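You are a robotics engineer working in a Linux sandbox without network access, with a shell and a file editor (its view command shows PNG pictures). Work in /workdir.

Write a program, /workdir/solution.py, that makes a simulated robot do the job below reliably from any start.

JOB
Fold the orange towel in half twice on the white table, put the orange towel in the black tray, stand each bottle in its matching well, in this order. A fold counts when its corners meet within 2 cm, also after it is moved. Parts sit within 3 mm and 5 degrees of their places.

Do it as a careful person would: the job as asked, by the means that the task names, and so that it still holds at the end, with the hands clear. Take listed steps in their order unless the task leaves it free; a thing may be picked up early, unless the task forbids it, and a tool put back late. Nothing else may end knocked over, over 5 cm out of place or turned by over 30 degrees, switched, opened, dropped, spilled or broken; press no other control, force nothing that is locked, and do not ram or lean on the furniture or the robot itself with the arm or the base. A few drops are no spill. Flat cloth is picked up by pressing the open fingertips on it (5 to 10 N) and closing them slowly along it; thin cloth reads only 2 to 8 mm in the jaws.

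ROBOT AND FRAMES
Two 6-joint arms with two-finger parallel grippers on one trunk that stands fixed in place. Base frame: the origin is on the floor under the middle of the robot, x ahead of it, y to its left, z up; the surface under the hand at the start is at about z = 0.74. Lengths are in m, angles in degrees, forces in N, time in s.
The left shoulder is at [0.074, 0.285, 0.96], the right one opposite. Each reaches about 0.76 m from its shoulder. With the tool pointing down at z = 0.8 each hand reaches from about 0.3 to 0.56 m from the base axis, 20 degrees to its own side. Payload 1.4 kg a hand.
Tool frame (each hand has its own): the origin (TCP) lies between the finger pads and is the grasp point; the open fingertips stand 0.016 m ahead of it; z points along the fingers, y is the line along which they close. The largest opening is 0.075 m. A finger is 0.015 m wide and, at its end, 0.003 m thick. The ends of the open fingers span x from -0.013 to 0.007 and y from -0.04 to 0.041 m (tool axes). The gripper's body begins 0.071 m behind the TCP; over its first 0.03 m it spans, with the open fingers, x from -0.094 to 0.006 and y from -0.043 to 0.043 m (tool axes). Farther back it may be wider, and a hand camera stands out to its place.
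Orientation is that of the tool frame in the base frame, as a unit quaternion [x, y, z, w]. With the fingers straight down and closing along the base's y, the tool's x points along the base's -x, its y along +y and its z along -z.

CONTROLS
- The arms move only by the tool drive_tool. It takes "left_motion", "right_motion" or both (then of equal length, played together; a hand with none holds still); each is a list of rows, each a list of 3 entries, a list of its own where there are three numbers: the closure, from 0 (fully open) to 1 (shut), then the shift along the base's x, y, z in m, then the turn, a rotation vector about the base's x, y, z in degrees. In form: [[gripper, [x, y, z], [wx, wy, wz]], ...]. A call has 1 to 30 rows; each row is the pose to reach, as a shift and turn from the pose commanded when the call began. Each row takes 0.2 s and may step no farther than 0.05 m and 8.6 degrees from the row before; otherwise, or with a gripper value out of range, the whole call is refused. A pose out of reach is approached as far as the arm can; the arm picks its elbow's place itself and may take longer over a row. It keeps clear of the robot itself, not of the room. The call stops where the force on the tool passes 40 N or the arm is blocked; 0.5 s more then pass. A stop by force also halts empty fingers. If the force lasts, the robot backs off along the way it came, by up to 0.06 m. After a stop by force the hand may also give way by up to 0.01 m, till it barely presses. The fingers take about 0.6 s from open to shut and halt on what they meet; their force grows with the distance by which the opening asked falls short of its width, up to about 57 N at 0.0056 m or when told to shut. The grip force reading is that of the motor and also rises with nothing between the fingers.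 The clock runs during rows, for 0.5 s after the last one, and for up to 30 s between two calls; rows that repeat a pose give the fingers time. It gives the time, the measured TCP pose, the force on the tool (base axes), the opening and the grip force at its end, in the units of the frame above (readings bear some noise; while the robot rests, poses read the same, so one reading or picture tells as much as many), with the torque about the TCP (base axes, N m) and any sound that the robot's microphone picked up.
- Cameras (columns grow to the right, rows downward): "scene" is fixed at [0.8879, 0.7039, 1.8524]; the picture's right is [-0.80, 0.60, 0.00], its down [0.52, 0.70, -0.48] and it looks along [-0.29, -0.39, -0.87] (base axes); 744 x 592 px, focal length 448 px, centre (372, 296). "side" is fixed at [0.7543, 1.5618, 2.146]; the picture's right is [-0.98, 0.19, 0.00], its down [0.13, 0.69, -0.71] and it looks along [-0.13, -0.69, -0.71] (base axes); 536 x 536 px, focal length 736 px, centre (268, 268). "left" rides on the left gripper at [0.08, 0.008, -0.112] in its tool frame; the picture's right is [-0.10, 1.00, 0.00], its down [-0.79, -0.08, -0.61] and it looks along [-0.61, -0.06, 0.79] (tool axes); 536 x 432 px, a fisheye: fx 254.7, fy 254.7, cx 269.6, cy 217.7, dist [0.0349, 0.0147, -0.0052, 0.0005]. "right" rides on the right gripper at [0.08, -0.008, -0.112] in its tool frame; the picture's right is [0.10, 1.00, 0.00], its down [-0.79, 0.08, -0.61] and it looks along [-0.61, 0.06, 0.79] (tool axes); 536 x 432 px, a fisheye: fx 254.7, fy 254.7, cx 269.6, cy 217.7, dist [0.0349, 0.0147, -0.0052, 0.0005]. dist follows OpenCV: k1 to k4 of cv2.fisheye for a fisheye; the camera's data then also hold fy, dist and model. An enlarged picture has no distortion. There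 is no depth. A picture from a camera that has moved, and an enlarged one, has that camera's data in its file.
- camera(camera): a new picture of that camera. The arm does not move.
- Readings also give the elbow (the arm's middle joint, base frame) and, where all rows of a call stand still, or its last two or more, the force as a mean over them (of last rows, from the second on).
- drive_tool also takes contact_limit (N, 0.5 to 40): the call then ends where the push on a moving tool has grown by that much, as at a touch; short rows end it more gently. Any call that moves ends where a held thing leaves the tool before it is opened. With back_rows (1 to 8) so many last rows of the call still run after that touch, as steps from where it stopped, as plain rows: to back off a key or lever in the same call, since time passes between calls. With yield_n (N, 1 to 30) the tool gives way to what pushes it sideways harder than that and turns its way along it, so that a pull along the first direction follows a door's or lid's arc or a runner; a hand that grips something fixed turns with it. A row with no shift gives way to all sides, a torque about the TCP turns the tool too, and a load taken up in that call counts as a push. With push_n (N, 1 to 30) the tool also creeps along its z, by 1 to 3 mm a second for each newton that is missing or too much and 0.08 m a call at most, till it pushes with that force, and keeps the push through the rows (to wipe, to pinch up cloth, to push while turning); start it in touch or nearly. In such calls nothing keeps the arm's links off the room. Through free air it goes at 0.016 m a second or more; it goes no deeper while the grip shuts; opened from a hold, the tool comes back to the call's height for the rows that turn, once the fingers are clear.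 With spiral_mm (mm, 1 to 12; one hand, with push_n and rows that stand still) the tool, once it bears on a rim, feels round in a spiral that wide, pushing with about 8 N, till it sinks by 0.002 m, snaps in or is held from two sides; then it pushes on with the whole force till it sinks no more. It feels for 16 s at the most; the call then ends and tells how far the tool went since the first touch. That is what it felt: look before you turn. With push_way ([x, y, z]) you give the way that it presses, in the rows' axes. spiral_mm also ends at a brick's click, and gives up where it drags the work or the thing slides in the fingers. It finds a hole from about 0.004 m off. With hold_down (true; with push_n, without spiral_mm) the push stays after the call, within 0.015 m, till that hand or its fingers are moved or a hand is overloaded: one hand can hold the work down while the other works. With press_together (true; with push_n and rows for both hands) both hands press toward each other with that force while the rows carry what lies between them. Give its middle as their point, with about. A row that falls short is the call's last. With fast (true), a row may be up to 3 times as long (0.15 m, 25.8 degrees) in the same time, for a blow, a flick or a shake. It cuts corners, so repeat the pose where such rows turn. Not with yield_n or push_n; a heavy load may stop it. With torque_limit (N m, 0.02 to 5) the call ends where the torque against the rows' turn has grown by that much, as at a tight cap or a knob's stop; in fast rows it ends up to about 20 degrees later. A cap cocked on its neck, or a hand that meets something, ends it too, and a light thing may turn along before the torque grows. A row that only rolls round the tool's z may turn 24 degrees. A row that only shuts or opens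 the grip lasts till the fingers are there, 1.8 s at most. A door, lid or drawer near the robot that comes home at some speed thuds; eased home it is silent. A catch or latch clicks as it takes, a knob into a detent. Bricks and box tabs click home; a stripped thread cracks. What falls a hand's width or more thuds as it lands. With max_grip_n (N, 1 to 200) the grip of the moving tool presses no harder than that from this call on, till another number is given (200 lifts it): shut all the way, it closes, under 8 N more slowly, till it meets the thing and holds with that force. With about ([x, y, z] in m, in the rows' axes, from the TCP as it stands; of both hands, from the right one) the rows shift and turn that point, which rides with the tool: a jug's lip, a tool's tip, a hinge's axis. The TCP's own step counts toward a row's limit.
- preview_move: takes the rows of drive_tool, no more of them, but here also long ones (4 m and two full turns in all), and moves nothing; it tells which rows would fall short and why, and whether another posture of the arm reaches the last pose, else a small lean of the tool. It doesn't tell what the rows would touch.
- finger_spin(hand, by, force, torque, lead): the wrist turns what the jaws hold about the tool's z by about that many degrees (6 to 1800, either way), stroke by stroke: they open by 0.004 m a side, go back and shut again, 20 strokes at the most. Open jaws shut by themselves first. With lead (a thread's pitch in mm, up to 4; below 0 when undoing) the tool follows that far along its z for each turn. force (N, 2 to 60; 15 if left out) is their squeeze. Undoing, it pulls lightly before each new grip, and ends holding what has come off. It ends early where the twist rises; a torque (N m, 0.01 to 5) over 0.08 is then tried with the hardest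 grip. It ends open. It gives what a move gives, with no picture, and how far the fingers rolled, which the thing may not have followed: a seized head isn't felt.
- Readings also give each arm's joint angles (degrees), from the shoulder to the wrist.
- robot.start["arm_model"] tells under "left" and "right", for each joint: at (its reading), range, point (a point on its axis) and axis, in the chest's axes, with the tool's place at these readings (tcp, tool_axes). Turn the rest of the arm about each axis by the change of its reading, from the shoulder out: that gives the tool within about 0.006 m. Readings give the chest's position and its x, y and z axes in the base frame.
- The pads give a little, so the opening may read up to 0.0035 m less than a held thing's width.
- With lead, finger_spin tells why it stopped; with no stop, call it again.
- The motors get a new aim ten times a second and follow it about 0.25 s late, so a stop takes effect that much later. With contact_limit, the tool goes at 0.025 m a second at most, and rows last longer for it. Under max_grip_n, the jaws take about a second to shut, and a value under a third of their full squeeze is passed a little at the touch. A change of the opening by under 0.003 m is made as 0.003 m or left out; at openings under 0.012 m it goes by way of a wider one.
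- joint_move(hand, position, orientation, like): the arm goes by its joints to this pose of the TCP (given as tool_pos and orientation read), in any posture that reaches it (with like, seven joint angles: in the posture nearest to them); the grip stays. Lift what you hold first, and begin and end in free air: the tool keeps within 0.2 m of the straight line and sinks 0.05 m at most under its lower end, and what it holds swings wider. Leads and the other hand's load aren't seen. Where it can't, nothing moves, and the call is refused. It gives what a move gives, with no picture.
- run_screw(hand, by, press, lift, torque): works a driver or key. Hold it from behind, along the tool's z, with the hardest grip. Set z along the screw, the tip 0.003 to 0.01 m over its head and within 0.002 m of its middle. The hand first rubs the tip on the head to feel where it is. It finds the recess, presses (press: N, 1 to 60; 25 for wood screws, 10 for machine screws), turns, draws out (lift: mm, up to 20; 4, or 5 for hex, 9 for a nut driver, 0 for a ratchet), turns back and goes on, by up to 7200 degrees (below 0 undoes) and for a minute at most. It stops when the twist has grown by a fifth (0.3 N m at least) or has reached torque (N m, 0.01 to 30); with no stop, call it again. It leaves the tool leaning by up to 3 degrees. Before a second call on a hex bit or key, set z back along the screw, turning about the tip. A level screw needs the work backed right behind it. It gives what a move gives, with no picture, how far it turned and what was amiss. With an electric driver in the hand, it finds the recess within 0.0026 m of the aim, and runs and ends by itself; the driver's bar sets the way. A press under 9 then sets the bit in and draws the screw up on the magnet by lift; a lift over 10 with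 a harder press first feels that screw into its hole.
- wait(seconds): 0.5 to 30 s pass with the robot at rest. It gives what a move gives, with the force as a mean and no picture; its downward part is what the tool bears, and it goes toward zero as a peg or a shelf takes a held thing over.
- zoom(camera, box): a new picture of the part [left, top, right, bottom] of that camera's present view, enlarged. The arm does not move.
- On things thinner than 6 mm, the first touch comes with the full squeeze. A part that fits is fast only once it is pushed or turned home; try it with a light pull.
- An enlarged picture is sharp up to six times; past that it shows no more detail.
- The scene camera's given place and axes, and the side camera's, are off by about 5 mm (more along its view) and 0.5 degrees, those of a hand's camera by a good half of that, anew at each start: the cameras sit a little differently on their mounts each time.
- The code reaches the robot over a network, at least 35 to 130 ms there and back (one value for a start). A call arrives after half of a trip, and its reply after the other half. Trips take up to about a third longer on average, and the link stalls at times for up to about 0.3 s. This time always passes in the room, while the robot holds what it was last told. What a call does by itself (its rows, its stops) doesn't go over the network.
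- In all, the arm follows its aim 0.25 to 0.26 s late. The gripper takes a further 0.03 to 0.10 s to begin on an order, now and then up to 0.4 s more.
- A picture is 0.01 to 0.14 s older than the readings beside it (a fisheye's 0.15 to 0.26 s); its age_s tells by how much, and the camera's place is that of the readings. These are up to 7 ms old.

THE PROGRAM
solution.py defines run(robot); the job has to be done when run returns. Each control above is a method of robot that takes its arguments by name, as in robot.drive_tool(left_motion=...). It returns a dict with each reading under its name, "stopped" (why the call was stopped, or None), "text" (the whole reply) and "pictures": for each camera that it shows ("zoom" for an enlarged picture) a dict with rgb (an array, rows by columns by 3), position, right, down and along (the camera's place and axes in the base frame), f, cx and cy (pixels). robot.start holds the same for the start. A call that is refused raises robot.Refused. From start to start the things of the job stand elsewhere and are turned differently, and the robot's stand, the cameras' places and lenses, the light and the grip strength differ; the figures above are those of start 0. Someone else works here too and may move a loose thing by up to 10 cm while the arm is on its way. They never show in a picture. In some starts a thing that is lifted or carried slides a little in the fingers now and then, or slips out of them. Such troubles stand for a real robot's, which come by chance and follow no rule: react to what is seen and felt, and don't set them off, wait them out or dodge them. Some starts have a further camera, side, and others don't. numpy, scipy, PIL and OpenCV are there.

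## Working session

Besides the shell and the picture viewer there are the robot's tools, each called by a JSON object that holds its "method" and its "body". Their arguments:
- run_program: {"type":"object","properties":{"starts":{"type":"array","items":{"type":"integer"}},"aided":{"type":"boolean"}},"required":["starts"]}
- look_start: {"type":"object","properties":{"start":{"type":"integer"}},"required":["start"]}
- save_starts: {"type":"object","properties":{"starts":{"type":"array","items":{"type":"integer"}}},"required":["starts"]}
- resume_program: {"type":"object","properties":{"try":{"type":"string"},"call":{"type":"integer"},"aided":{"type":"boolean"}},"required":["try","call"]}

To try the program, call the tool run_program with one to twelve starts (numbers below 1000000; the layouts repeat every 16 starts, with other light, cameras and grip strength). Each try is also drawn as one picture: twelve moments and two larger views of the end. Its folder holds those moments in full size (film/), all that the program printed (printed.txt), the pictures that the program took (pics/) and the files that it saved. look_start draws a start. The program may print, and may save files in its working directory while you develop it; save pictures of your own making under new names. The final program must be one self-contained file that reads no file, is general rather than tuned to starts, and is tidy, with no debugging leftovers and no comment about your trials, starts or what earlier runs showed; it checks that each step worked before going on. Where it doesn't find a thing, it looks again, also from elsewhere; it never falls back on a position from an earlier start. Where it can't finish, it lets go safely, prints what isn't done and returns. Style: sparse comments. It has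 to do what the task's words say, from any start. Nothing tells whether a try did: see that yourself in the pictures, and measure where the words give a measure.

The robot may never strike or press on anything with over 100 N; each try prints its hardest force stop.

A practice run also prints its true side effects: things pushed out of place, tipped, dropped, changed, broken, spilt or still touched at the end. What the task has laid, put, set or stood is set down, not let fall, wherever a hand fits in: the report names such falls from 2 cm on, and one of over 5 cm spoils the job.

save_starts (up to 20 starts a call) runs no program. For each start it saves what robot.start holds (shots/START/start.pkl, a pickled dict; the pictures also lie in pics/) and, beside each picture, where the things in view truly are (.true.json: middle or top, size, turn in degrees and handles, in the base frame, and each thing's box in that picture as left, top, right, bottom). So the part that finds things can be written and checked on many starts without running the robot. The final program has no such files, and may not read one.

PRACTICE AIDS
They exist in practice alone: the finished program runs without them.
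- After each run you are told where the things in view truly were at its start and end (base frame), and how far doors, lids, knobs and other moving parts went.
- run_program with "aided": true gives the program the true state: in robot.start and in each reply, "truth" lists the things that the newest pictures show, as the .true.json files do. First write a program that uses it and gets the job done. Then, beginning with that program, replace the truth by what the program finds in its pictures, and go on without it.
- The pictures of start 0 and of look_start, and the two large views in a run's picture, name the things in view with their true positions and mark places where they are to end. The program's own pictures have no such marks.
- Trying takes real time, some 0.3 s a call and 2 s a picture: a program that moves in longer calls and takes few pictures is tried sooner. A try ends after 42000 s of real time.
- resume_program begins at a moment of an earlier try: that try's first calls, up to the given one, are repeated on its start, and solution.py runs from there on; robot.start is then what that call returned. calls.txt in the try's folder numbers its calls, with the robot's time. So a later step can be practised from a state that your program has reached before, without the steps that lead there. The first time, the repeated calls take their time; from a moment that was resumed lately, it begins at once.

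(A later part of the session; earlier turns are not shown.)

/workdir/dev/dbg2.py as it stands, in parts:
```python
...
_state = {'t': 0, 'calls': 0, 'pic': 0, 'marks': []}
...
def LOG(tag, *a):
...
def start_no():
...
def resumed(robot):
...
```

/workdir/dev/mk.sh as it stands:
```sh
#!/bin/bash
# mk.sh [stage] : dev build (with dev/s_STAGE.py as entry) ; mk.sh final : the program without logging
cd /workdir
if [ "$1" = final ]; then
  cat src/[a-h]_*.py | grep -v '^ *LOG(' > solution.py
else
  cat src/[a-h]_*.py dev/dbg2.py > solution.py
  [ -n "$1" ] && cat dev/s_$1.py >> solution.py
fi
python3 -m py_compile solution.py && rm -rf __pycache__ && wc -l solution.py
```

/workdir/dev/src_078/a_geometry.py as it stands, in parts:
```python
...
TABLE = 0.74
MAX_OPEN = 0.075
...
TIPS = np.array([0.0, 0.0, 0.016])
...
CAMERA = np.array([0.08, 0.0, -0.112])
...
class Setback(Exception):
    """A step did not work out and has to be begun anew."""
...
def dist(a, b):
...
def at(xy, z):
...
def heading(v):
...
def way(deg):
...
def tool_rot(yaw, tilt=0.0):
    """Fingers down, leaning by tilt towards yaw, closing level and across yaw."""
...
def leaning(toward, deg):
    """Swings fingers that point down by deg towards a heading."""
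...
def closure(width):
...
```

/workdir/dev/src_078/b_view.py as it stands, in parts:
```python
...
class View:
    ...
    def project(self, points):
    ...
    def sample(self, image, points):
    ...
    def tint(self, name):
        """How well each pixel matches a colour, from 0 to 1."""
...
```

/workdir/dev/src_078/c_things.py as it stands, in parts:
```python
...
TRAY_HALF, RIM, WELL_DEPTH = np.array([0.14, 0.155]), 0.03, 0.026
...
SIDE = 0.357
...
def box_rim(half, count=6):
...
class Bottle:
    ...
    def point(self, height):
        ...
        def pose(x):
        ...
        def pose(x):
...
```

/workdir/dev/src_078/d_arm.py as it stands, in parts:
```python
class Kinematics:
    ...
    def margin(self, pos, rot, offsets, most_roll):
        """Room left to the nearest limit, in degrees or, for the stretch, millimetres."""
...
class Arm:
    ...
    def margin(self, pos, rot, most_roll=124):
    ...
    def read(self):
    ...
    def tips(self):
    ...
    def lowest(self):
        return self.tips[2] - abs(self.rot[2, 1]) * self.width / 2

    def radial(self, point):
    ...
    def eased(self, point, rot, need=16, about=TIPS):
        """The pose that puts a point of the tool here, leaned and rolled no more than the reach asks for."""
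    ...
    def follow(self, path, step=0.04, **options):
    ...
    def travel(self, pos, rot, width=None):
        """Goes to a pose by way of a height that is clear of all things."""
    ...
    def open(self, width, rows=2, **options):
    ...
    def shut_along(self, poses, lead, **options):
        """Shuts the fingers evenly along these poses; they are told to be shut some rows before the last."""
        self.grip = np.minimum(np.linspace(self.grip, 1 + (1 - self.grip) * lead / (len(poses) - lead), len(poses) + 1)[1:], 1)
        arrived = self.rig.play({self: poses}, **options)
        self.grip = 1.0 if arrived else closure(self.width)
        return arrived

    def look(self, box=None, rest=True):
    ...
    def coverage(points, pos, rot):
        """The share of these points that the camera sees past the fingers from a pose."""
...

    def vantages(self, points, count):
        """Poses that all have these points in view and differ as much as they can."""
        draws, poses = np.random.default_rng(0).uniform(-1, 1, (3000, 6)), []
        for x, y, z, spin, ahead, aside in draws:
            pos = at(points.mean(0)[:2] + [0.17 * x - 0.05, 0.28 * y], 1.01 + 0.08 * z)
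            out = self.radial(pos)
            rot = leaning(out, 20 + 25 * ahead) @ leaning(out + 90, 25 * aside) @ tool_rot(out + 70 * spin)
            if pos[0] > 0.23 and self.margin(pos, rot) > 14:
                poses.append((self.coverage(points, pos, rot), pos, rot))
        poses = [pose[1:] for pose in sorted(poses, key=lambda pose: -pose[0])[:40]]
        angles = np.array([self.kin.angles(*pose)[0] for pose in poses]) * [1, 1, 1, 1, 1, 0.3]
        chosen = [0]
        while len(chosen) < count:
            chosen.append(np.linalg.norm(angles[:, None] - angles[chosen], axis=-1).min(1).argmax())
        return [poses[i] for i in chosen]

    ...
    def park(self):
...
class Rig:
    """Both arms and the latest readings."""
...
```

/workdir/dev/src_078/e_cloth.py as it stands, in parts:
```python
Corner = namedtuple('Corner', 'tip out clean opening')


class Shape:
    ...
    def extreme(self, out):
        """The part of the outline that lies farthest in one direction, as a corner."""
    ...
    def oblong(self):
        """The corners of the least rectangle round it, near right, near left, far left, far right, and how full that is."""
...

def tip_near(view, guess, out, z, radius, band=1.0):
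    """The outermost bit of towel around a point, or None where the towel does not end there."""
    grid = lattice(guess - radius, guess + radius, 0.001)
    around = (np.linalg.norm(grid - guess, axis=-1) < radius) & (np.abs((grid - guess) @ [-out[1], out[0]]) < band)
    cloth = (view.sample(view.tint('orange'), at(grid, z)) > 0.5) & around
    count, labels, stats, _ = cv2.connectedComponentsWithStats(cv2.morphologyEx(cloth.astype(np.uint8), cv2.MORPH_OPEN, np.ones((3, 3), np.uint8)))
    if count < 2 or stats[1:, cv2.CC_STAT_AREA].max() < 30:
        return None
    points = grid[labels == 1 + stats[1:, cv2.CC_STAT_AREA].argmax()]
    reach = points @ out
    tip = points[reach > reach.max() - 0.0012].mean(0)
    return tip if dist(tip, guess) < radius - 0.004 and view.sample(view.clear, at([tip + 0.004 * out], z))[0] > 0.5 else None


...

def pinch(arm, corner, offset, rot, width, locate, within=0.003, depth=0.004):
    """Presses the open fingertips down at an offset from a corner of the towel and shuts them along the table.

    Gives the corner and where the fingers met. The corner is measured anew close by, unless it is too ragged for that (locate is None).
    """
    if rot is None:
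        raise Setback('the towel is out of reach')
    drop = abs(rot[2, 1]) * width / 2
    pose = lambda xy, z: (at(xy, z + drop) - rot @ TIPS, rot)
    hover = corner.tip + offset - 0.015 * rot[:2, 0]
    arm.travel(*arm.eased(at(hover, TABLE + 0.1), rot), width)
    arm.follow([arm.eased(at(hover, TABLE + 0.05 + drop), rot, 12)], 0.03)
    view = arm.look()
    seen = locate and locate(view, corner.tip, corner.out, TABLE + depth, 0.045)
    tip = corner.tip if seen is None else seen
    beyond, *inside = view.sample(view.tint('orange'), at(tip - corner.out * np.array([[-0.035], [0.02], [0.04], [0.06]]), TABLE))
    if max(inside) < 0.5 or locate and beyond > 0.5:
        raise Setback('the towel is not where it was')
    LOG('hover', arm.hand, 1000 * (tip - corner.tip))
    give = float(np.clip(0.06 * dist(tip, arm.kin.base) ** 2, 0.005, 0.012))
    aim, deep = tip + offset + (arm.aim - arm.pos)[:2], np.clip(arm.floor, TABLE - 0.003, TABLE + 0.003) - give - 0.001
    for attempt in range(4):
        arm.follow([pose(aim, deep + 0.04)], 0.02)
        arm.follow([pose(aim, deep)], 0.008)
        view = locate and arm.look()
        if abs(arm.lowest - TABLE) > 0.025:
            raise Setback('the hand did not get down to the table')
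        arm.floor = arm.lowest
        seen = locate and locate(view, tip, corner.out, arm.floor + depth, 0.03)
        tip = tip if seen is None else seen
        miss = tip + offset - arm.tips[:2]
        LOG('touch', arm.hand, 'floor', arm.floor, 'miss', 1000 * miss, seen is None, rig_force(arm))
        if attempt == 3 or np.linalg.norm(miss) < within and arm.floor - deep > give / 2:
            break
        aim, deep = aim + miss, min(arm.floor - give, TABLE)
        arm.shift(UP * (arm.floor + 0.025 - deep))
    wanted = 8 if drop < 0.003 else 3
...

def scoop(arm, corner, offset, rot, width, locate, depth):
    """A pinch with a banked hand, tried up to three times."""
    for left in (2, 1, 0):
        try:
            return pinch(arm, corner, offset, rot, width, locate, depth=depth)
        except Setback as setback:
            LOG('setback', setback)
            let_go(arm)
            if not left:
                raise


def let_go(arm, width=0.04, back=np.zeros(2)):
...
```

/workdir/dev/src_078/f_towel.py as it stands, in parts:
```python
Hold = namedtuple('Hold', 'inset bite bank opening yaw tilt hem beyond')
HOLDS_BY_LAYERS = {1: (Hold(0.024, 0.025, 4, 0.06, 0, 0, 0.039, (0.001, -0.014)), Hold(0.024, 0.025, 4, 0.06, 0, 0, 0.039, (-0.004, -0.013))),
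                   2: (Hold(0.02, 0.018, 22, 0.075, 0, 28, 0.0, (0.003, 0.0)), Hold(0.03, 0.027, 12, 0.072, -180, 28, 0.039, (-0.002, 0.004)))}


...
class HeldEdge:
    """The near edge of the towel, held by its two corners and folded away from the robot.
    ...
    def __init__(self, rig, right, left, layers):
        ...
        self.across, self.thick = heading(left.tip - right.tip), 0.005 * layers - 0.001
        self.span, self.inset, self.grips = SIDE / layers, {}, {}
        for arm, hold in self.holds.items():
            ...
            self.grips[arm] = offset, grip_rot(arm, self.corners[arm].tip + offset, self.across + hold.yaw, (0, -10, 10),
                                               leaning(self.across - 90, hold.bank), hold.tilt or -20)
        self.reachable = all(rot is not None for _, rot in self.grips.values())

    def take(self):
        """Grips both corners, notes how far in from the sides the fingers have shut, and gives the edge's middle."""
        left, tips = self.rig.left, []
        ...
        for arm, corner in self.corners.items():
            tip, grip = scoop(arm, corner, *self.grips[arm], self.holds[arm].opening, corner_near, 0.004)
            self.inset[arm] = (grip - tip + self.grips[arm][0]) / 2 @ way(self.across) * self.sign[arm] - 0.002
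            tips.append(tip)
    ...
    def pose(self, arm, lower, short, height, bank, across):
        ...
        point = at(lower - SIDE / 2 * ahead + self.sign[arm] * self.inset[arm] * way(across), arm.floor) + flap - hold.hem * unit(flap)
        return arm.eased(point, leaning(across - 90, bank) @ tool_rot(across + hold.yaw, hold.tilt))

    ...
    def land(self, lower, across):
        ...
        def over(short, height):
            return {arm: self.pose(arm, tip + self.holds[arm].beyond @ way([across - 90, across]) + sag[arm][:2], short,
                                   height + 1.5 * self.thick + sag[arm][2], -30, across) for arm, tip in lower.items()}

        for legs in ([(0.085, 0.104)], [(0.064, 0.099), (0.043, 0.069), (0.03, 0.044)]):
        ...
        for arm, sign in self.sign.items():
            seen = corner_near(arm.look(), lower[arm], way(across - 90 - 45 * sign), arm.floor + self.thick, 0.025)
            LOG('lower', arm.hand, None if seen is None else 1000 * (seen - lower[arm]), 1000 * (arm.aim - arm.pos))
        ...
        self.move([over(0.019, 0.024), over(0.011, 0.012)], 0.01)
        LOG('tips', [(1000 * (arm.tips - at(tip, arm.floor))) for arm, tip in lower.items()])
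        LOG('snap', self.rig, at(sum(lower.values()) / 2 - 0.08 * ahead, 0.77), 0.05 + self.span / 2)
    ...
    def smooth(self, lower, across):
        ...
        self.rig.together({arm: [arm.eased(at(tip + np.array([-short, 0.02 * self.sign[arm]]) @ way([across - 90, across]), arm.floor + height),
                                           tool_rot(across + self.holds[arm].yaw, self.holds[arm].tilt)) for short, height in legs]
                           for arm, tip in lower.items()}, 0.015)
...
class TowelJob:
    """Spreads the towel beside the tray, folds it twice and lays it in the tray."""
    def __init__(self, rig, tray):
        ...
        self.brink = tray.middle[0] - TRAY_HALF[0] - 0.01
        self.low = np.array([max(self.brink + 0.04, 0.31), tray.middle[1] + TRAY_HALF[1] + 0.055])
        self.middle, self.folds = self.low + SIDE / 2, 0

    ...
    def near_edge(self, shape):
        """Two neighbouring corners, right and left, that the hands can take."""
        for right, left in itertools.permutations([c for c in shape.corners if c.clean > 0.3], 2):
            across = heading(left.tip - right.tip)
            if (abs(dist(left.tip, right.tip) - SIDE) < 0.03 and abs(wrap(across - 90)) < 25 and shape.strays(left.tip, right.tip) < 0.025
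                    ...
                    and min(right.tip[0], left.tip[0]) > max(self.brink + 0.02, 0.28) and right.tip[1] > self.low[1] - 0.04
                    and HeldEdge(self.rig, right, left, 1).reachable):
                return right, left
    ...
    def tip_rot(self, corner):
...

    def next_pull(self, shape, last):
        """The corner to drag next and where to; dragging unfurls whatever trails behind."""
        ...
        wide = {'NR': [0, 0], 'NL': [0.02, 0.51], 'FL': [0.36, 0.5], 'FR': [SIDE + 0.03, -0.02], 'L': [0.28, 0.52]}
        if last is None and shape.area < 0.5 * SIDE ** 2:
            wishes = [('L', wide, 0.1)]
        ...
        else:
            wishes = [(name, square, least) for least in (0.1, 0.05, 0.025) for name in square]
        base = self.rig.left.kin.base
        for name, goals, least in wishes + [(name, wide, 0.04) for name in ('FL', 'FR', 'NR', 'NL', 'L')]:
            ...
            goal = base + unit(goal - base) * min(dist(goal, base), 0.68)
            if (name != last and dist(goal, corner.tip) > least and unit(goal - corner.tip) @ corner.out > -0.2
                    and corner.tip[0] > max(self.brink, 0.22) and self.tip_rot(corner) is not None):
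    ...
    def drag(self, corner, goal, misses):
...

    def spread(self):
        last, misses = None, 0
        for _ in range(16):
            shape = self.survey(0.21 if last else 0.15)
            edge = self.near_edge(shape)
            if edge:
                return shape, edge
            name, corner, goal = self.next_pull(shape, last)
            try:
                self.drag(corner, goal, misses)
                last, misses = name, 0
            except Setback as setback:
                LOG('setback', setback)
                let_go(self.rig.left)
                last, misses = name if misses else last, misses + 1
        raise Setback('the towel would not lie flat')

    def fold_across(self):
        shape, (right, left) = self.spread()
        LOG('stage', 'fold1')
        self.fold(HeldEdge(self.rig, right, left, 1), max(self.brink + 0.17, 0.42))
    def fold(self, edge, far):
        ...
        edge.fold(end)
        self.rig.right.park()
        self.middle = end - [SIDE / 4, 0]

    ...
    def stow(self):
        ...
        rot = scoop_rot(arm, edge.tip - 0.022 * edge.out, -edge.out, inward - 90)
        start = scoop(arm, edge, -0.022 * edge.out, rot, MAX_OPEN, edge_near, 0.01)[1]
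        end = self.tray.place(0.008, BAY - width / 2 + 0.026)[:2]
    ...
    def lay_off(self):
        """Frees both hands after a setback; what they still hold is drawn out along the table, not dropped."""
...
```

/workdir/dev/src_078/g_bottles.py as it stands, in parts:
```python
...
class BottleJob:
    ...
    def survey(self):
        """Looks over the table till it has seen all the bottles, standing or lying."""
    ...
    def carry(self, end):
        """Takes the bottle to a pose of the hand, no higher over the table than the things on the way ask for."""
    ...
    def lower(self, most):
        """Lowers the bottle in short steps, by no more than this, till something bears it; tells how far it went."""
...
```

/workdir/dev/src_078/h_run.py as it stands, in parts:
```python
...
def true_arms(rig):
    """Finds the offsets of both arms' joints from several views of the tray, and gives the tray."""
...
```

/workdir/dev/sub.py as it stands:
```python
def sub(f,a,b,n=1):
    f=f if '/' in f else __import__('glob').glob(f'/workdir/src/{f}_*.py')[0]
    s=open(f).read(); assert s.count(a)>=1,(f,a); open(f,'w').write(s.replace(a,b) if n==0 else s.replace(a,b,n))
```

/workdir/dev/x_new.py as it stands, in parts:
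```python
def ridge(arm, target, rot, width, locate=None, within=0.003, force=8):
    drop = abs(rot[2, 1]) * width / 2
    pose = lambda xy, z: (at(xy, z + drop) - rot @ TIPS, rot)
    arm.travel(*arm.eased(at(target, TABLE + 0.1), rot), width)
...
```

View /tmp/m.png

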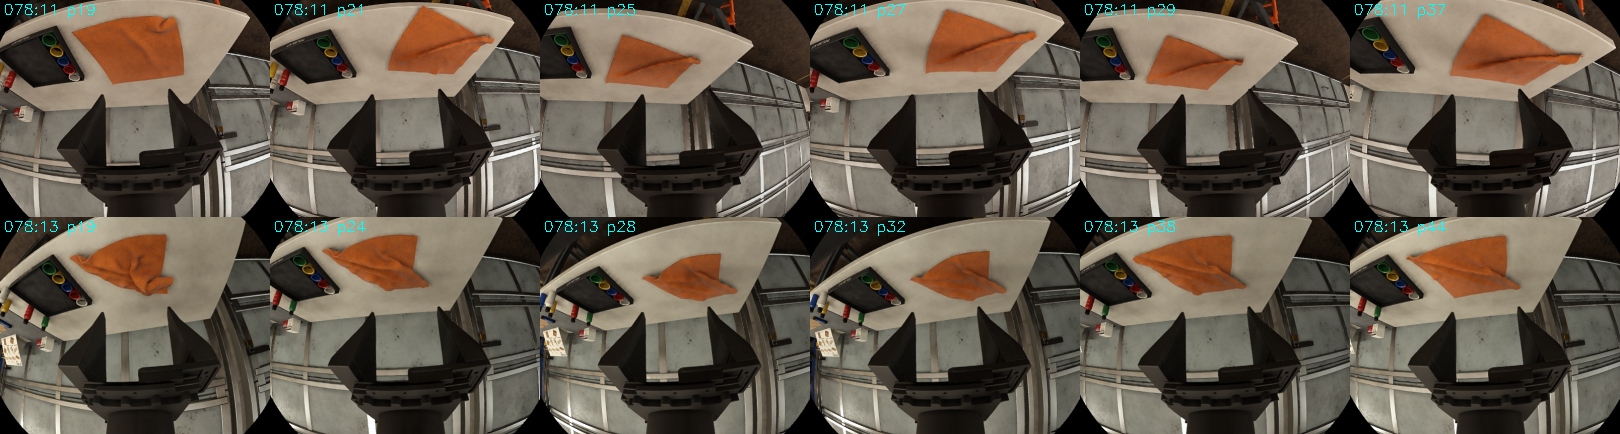

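```bash
cd /workdir && cat > /tmp/ed.py <<'E'
exec(open('dev/sub.py').read())
sub('d', "return self.tips[2] - abs(self.rot[2, 1]) * self.width / 2", "return self.tips[2] - np.abs(self.rot[2, :2]) @ [TIP_HALF, self.width / 2]")
sub('a', "PLATE = ", "TIP_HALF = 0.0035\nPLATE = ")
sub('d', '''        self.grip = 1.0 if arrived else closure(self.width)
        return arrived
''', '''        self.grip = 1.0
        return arrived or self.open(0, 5)
''')
sub('d', '''    def vantages(self''', '''    def peer(self, point, out, half):
        """An enlarged picture of what lies round a point, taken aslant from this side of it."""
        best, points = (-1e9, None), at(point[:2] + box_rim(np.array([half, half]), 2), point[2])
        for rise, spin, ahead, aside in itertools.product((50, 60, 70), range(-100, 101, 25), range(-20, 41, 10), range(-30, 31, 15)):
            eye = point + 0.27 * at(out * way(rise)[0], way(rise)[1])
            rot = leaning(self.radial(eye), ahead) @ leaning(self.radial(eye) + 90, aside) @ tool_rot(self.radial(eye) + spin)
            pos = eye - rot @ CAMERA
            if pos[0] > 0.24:
                score = min(self.margin(pos, rot), 14) + 30 * self.coverage(points, pos, rot) - 0.2 * rise - 0.03 * (abs(ahead) + abs(aside))
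                best = max(best, (score, (pos, rot)), key=lambda b: b[0])
        self.travel(*best[1], MAX_OPEN)
        view = self.look()
        middle, span = view.project(point), np.array([1.24, 1]) * view.f * half / 0.24
        return view, self.look(np.clip([middle - span, middle + span], 0, view.rgb.shape[1::-1]).round().astype(int).ravel().tolist(), False)

    def vantages(self''')
sub('e', '''def tip_near(view, guess, out, z, radius, band=1.0):
    """The outermost bit of towel around a point, or None where the towel does not end there."""''', '''def tip_near(view, guess, out, z, radius, band=1.0):
    """The outermost bit of towel around a point, or None where the towel does not end there; z gives its lower and upper face."""''')
sub('e', "cloth = (view.sample(view.tint('orange'), at(grid, z)) > 0.5) & around", "cloth = np.all([view.sample(view.tint('orange'), at(grid, level)) > 0.5 for level in z], 0) & around")
sub('e', "at([tip + 0.004 * out], z))", "at([tip + 0.004 * out], z[1]))")
sub('e', "within=0.003, depth=0.004):", "within=0.003, faces=ONE_LAYER):")
sub('e', "Corner = namedtuple('Corner', 'tip out clean opening')\n", "Corner = namedtuple('Corner', 'tip out clean opening')\nONE_LAYER, TWO_LAYERS, ROLLED = np.array([[0.001, 0.005], [0.002, 0.008], [0.005, 0.01]])\n")
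sub('e', "pose = lambda xy, z: (at(xy, z + drop) - rot @ TIPS, rot)", "pose = lambda xy, z: (at(xy, z + drop + abs(rot[2, 0]) * TIP_HALF) - rot @ TIPS, rot)")
sub('e', "corner.out, TABLE + depth, 0.045)", "corner.out, arm.floor + faces, 0.045)")
sub('e', "corner.out, arm.floor + depth, 0.03)", "corner.out, arm.floor + faces, 0.03)")
sub('e', '''def scoop(arm, corner, offset, rot, width, locate, depth):
    """A pinch with a banked hand, tried up to three times."""
    for left in (2, 1, 0):
        try:
            return pinch(arm, corner, offset, rot, width, locate, depth=depth)
        except Setback as setback:
            LOG('setback', setback)
            let_go(arm)
            if not left:
                raise
''', '''def scoop(arm, corner, offset, rot, width, locate, faces):
    """A pinch with a banked hand, tried up to three times, each a little otherwise."""
    closing = rot[:2, 1] * np.sign(rot[:2, 1] @ offset)
    for left, deeper, bank in ((2, 0, 0), (1, 0.003, -2), (0, 0, 2)):
        try:
            return pinch(arm, corner, offset + deeper * closing, leaning(heading(closing), bank) @ rot, width, locate, faces=faces)
        except Setback as setback:
            LOG('setback', setback)
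            let_go(arm)
            if not left:
                raise
''')
sub('f', '''Hold = namedtuple('Hold', 'inset bite bank opening yaw tilt hem beyond')
HOLDS_BY_LAYERS = {1: (Hold(0.024, 0.025, 4, 0.06, 0, 0, 0.039, (0.001, -0.014)), Hold(0.024, 0.025, 4, 0.06, 0, 0, 0.039, (-0.004, -0.013))),
                   2: (Hold(0.02, 0.018, 22, 0.075, 0, 28, 0.0, (0.003, 0.0)), Hold(0.03, 0.027, 12, 0.072, -180, 28, 0.039, (-0.002, 0.004)))}
''', '''Hold = namedtuple('Hold', 'inset bite bank opening yaw tilt faces hem beyond')
HOLDS_BY_LAYERS = {1: (Hold(0.024, 0.022, 4, 0.068, 0, -20, ONE_LAYER, 0.039, (-0.002, -0.011)),
                       Hold(0.024, 0.022, 4, 0.068, 0, -20, ONE_LAYER, 0.039, (-0.004, -0.009))),
                   2: (Hold(0.02, 0.018, 22, 0.075, 0, 28, ROLLED, 0.0, (0.003, 0.0)),
                       Hold(0.03, 0.027, 12, 0.072, -180, 28, TWO_LAYERS, 0.039, (-0.002, 0.004)))}
''')
sub('f', "leaning(self.across - 90, hold.bank), hold.tilt or -20)", "leaning(self.across - 90, hold.bank), hold.tilt)")
sub('f', "self.span, self.inset, self.grips = SIDE / layers, {}, {}", "self.span, self.inset, self.tilt, self.grips = SIDE / layers, {}, {}, {}")
sub('f', '''self.holds[arm].opening, corner_near, 0.004)
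''', '''self.holds[arm].opening, corner_near, self.holds[arm].faces)
            self.tilt[arm] = math.degrees(math.asin(arm.rot[:2, 2] @ way(self.across + self.holds[arm].yaw)))
''')
sub('f', "leaning(across - 90, bank) @ tool_rot(across + hold.yaw, hold.tilt))", "leaning(across - 90, bank) @ tool_rot(across + hold.yaw, self.tilt[arm]))")
sub('f', "tool_rot(across + self.holds[arm].yaw, self.holds[arm].tilt)) for", "tool_rot(across + self.holds[arm].yaw, self.tilt[arm])) for")
sub('f', '''            return {arm: self.pose(arm, tip + self.holds[arm].beyond @ way([across - 90, across]) + sag[arm][:2], short,
                                   height + 1.5 * self.thick + sag[arm][2], -30, across) for arm, tip in lower.items()}
''', '''            slack = np.array([0, max(0, self.span - dist(*lower.values())) / 2])
            return {arm: self.pose(arm, tip + (self.holds[arm].beyond - self.sign[arm] * slack) @ way([across - 90, across]) + sag[arm][:2],
                                   short, height + 1.5 * self.thick + sag[arm][2], -30, across) for arm, tip in lower.items()}
''')
sub('f', "way(across - 90 - 45 * sign), arm.floor + self.thick, 0.025)", "way(across - 90 - 45 * sign), arm.floor + self.holds[arm].faces, 0.025)")
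sub('f', "LOG('tips', [(1000 * (arm.tips - at(tip, arm.floor))) for arm, tip in lower.items()])", "LOG('tips', [(1000 * (arm.tips - at(tip, arm.floor)), round(arm.width, 4), round(math.degrees(math.asin(arm.rot[:2, 2] @ ahead))), round(self.tilt[arm])) for arm, tip in lower.items()])")
sub('f', "MAX_OPEN, edge_near, 0.01)[1]", "MAX_OPEN, edge_near, ROLLED + 0.003)[1]")
sub('f', '''        """Two neighbouring corners, right and left, that the hands can take."""
''', '''        """Two neighbouring corners, right and left, that the hands can take."""
        base = self.rig.right.kin.base
''')
sub('f', '''                    and HeldEdge(self.rig, right, left, 1).reachable):''', '''                    and dist(right.tip, base) < max(dist(self.low, base) + 0.025, 0.53) and shape.area > 0.55 * SIDE ** 2
                    and HeldEdge(self.rig, right, left, 1).reachable):''')
sub('f', "tray.middle[1] + TRAY_HALF[1] + 0.055])", "tray.middle[1] + TRAY_HALF[1] + 0.05])")
sub('f', "def next_pull(self, shape, last):", "def next_pull(self, shape, pulled):")
sub('f', "if last is None and shape.area", "if not pulled and shape.area")
sub('f', '''            wishes = [(name, square, least) for least in (0.1, 0.05, 0.025) for name in square]
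''', '''            wishes = [('NR', square, 0.03), ('NL', square, 0.07)] + [(name, square, least) for least in (0.1, 0.05, 0.02) for name in square]
        spent = pulled[-2:] if set(pulled[-2:]) in ({'NR', 'FL'}, {'NL', 'FR'}) else pulled[-1:]
''')
sub('f', "if (name != last and dist", "if (name not in spent and dist")
sub('f', '''    def spread(self):
        last, misses = None, 0
        for _ in range(16):
            shape = self.survey(0.21 if last else 0.15)
            edge = self.near_edge(shape)
            if edge:
                return shape, edge
            name, corner, goal = self.next_pull(shape, last)
            try:
                self.drag(corner, goal, misses)
                last, misses = name, 0
            except Setback as setback:
                LOG('setback', setback)
                let_go(self.rig.left)
                last, misses = name if misses else last, misses + 1
        raise Setback('the towel would not lie flat')

    def fold_across(self):
        shape, (right, left) = self.spread()
''', '''    def hoist(self, shape):
        """Hangs the towel from a point of its rim, so that its layers fall apart, and lays it down trailing."""
        arm = self.rig.left
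        corners = [shape.extreme(way(out)) for out in np.roll((225, 135, 315, 45), -self.hoists)]
        corners = [corner for corner in corners if corner.tip[0] > max(self.brink, 0.2) and self.tip_rot(corner) is not None]
        corner = (corners or [Corner(shape.middle, way(0), 0.0, 180.0)])[0]
        self.hoists += 1
        LOG('pull', (0.0, 'hoist', corner, self.low))
        pinch(arm, corner, -0.025 * corner.out, self.tip_rot(corner), 0.07, None, 1)
        rot, legs = arm.aim_rot, [(0.12, 0.2, 0.3), (0.25, 0.27, 0.47), (0.25, 0.27, 0.47)]
        carry(self.rig, {arm: [arm.eased(at(self.low + leg[:2], TABLE + leg[2]), rot) for leg in legs]}, 0.035)
        LOG('snap', self.rig, at(self.low + [0.25, 0.27], 0.98), 0.3)
        legs = [(0.23, 0.26, 0.39), (0.16, 0.2, 0.27), (0.08, 0.12, 0.13), (0.03, 0.06, 0.035), (0.02, 0.05, 0.015)]
        arm.follow([arm.eased(at(self.low + leg[:2], arm.floor + leg[2]), rot) for leg in legs], 0.03)
        let_go(arm)
        self.middle = self.low + 0.18

    def spread(self):
        pulled, misses = [], 0
        for _ in range(30):
            shape = self.survey(0.21 if pulled or self.hoists else 0.15)
            edge = None if self.doubled else self.near_edge(shape)
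            if edge:
                return edge
            name, corner, goal = self.next_pull(shape, pulled)
            try:
                if self.doubled or len(pulled) > (8 if shape.area > 0.55 * SIDE ** 2 else 3):
                    self.hoist(shape)
                    self.doubled, pulled = False, []
                else:
                    self.drag(corner, goal, misses)
                    pulled.append(name)
                misses = 0
            except Setback as setback:
                LOG('setback', setback)
                let_go(self.rig.left)
                pulled, misses = pulled + [name] * (misses > 0), misses + 1
        raise Setback('the towel would not lie flat')

    def fold_across(self):
        right, left = self.spread()
''')
sub('f', "self.middle, self.folds = self.low + SIDE / 2, 0", "self.middle, self.folds, self.doubled, self.hoists = self.low + SIDE / 2, 0, False, 0")
sub('f', '''        self.rig.right.park()
        self.middle = end - [SIDE / 4, 0]''', '''        self.rig.right.park()
        self.middle, self.doubled = end - [SIDE / 4, 0], True''')
E
python3 /tmp/ed.py && cat >> dev/dbg2.py <<'E'


def cached(robot):
    if robot.start['time'] < 0.1 and not os.path.exists(f'/workdir/dev/starts/{start_no()}_cal.pkl'):
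        rig = Rig(robot)
        return rig, true_arms(rig)
    rig, tray = resumed(robot)
    if robot.start['time'] < 0.1:
        rig.left.park()
        rig.right.park()
    return rig, tray


def keep_view(name, views, **more):
    pickle.dump(dict(views=[(v.pos, v.rot, v.f, v.c, v.k, v.rgb.astype(np.float16), v.clear) for v in views], corners=_state.get('corners'), **more), open(f'{name}_{_state["pic"]}.pkl', 'wb'))
E
sed -i '/x_new.py/d' dev/dbg2.py
cat > dev/s_l1.py <<'E'


def stage(robot):
    rig, tray = cached(robot)
    job = TowelJob(rig, tray)
    for k in range(3):
        try:
            LOG('stage', 'fold_across')
            job.fold_across()
            LOG('stage', 'check')
            shape = job.survey(0.17)
            box = shape.oblong()[0]
            LOG('oblong', sorted([dist(box[0], box[1]), dist(box[0], box[3])]), shape.oblong()[1], heading(box[1] - box[0]))
            LOG('snap', rig, at(shape.middle, 0.75), 0.23)
            for out in (45, -45):
                tip = shape.extreme(way(out)).tip
                keep_view('peer', rig.left.peer(at(tip - 0.015 * way(out), TABLE + 0.005), way(out), 0.05), tip=tip, out=out, box=box, layers=2)
        except Setback as setback:
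            LOG('setback', setback)
            job.lay_off()
        if _state['calls'] > 520:
            break
E
dev/mk.sh l1; ls dev/starts | grep cal | tr '\n' ' '
```

```text
1984 solution.py
0_cal.pkl 10_cal.pkl 11_cal.pkl 12_cal.pkl 13_cal.pkl 14_cal.pkl 1_cal.pkl 27_cal.pkl 2_cal.pkl 3_cal.pkl 4_cal.pkl 5_cal.pkl 7_cal.pkl 8_cal.pkl 
```

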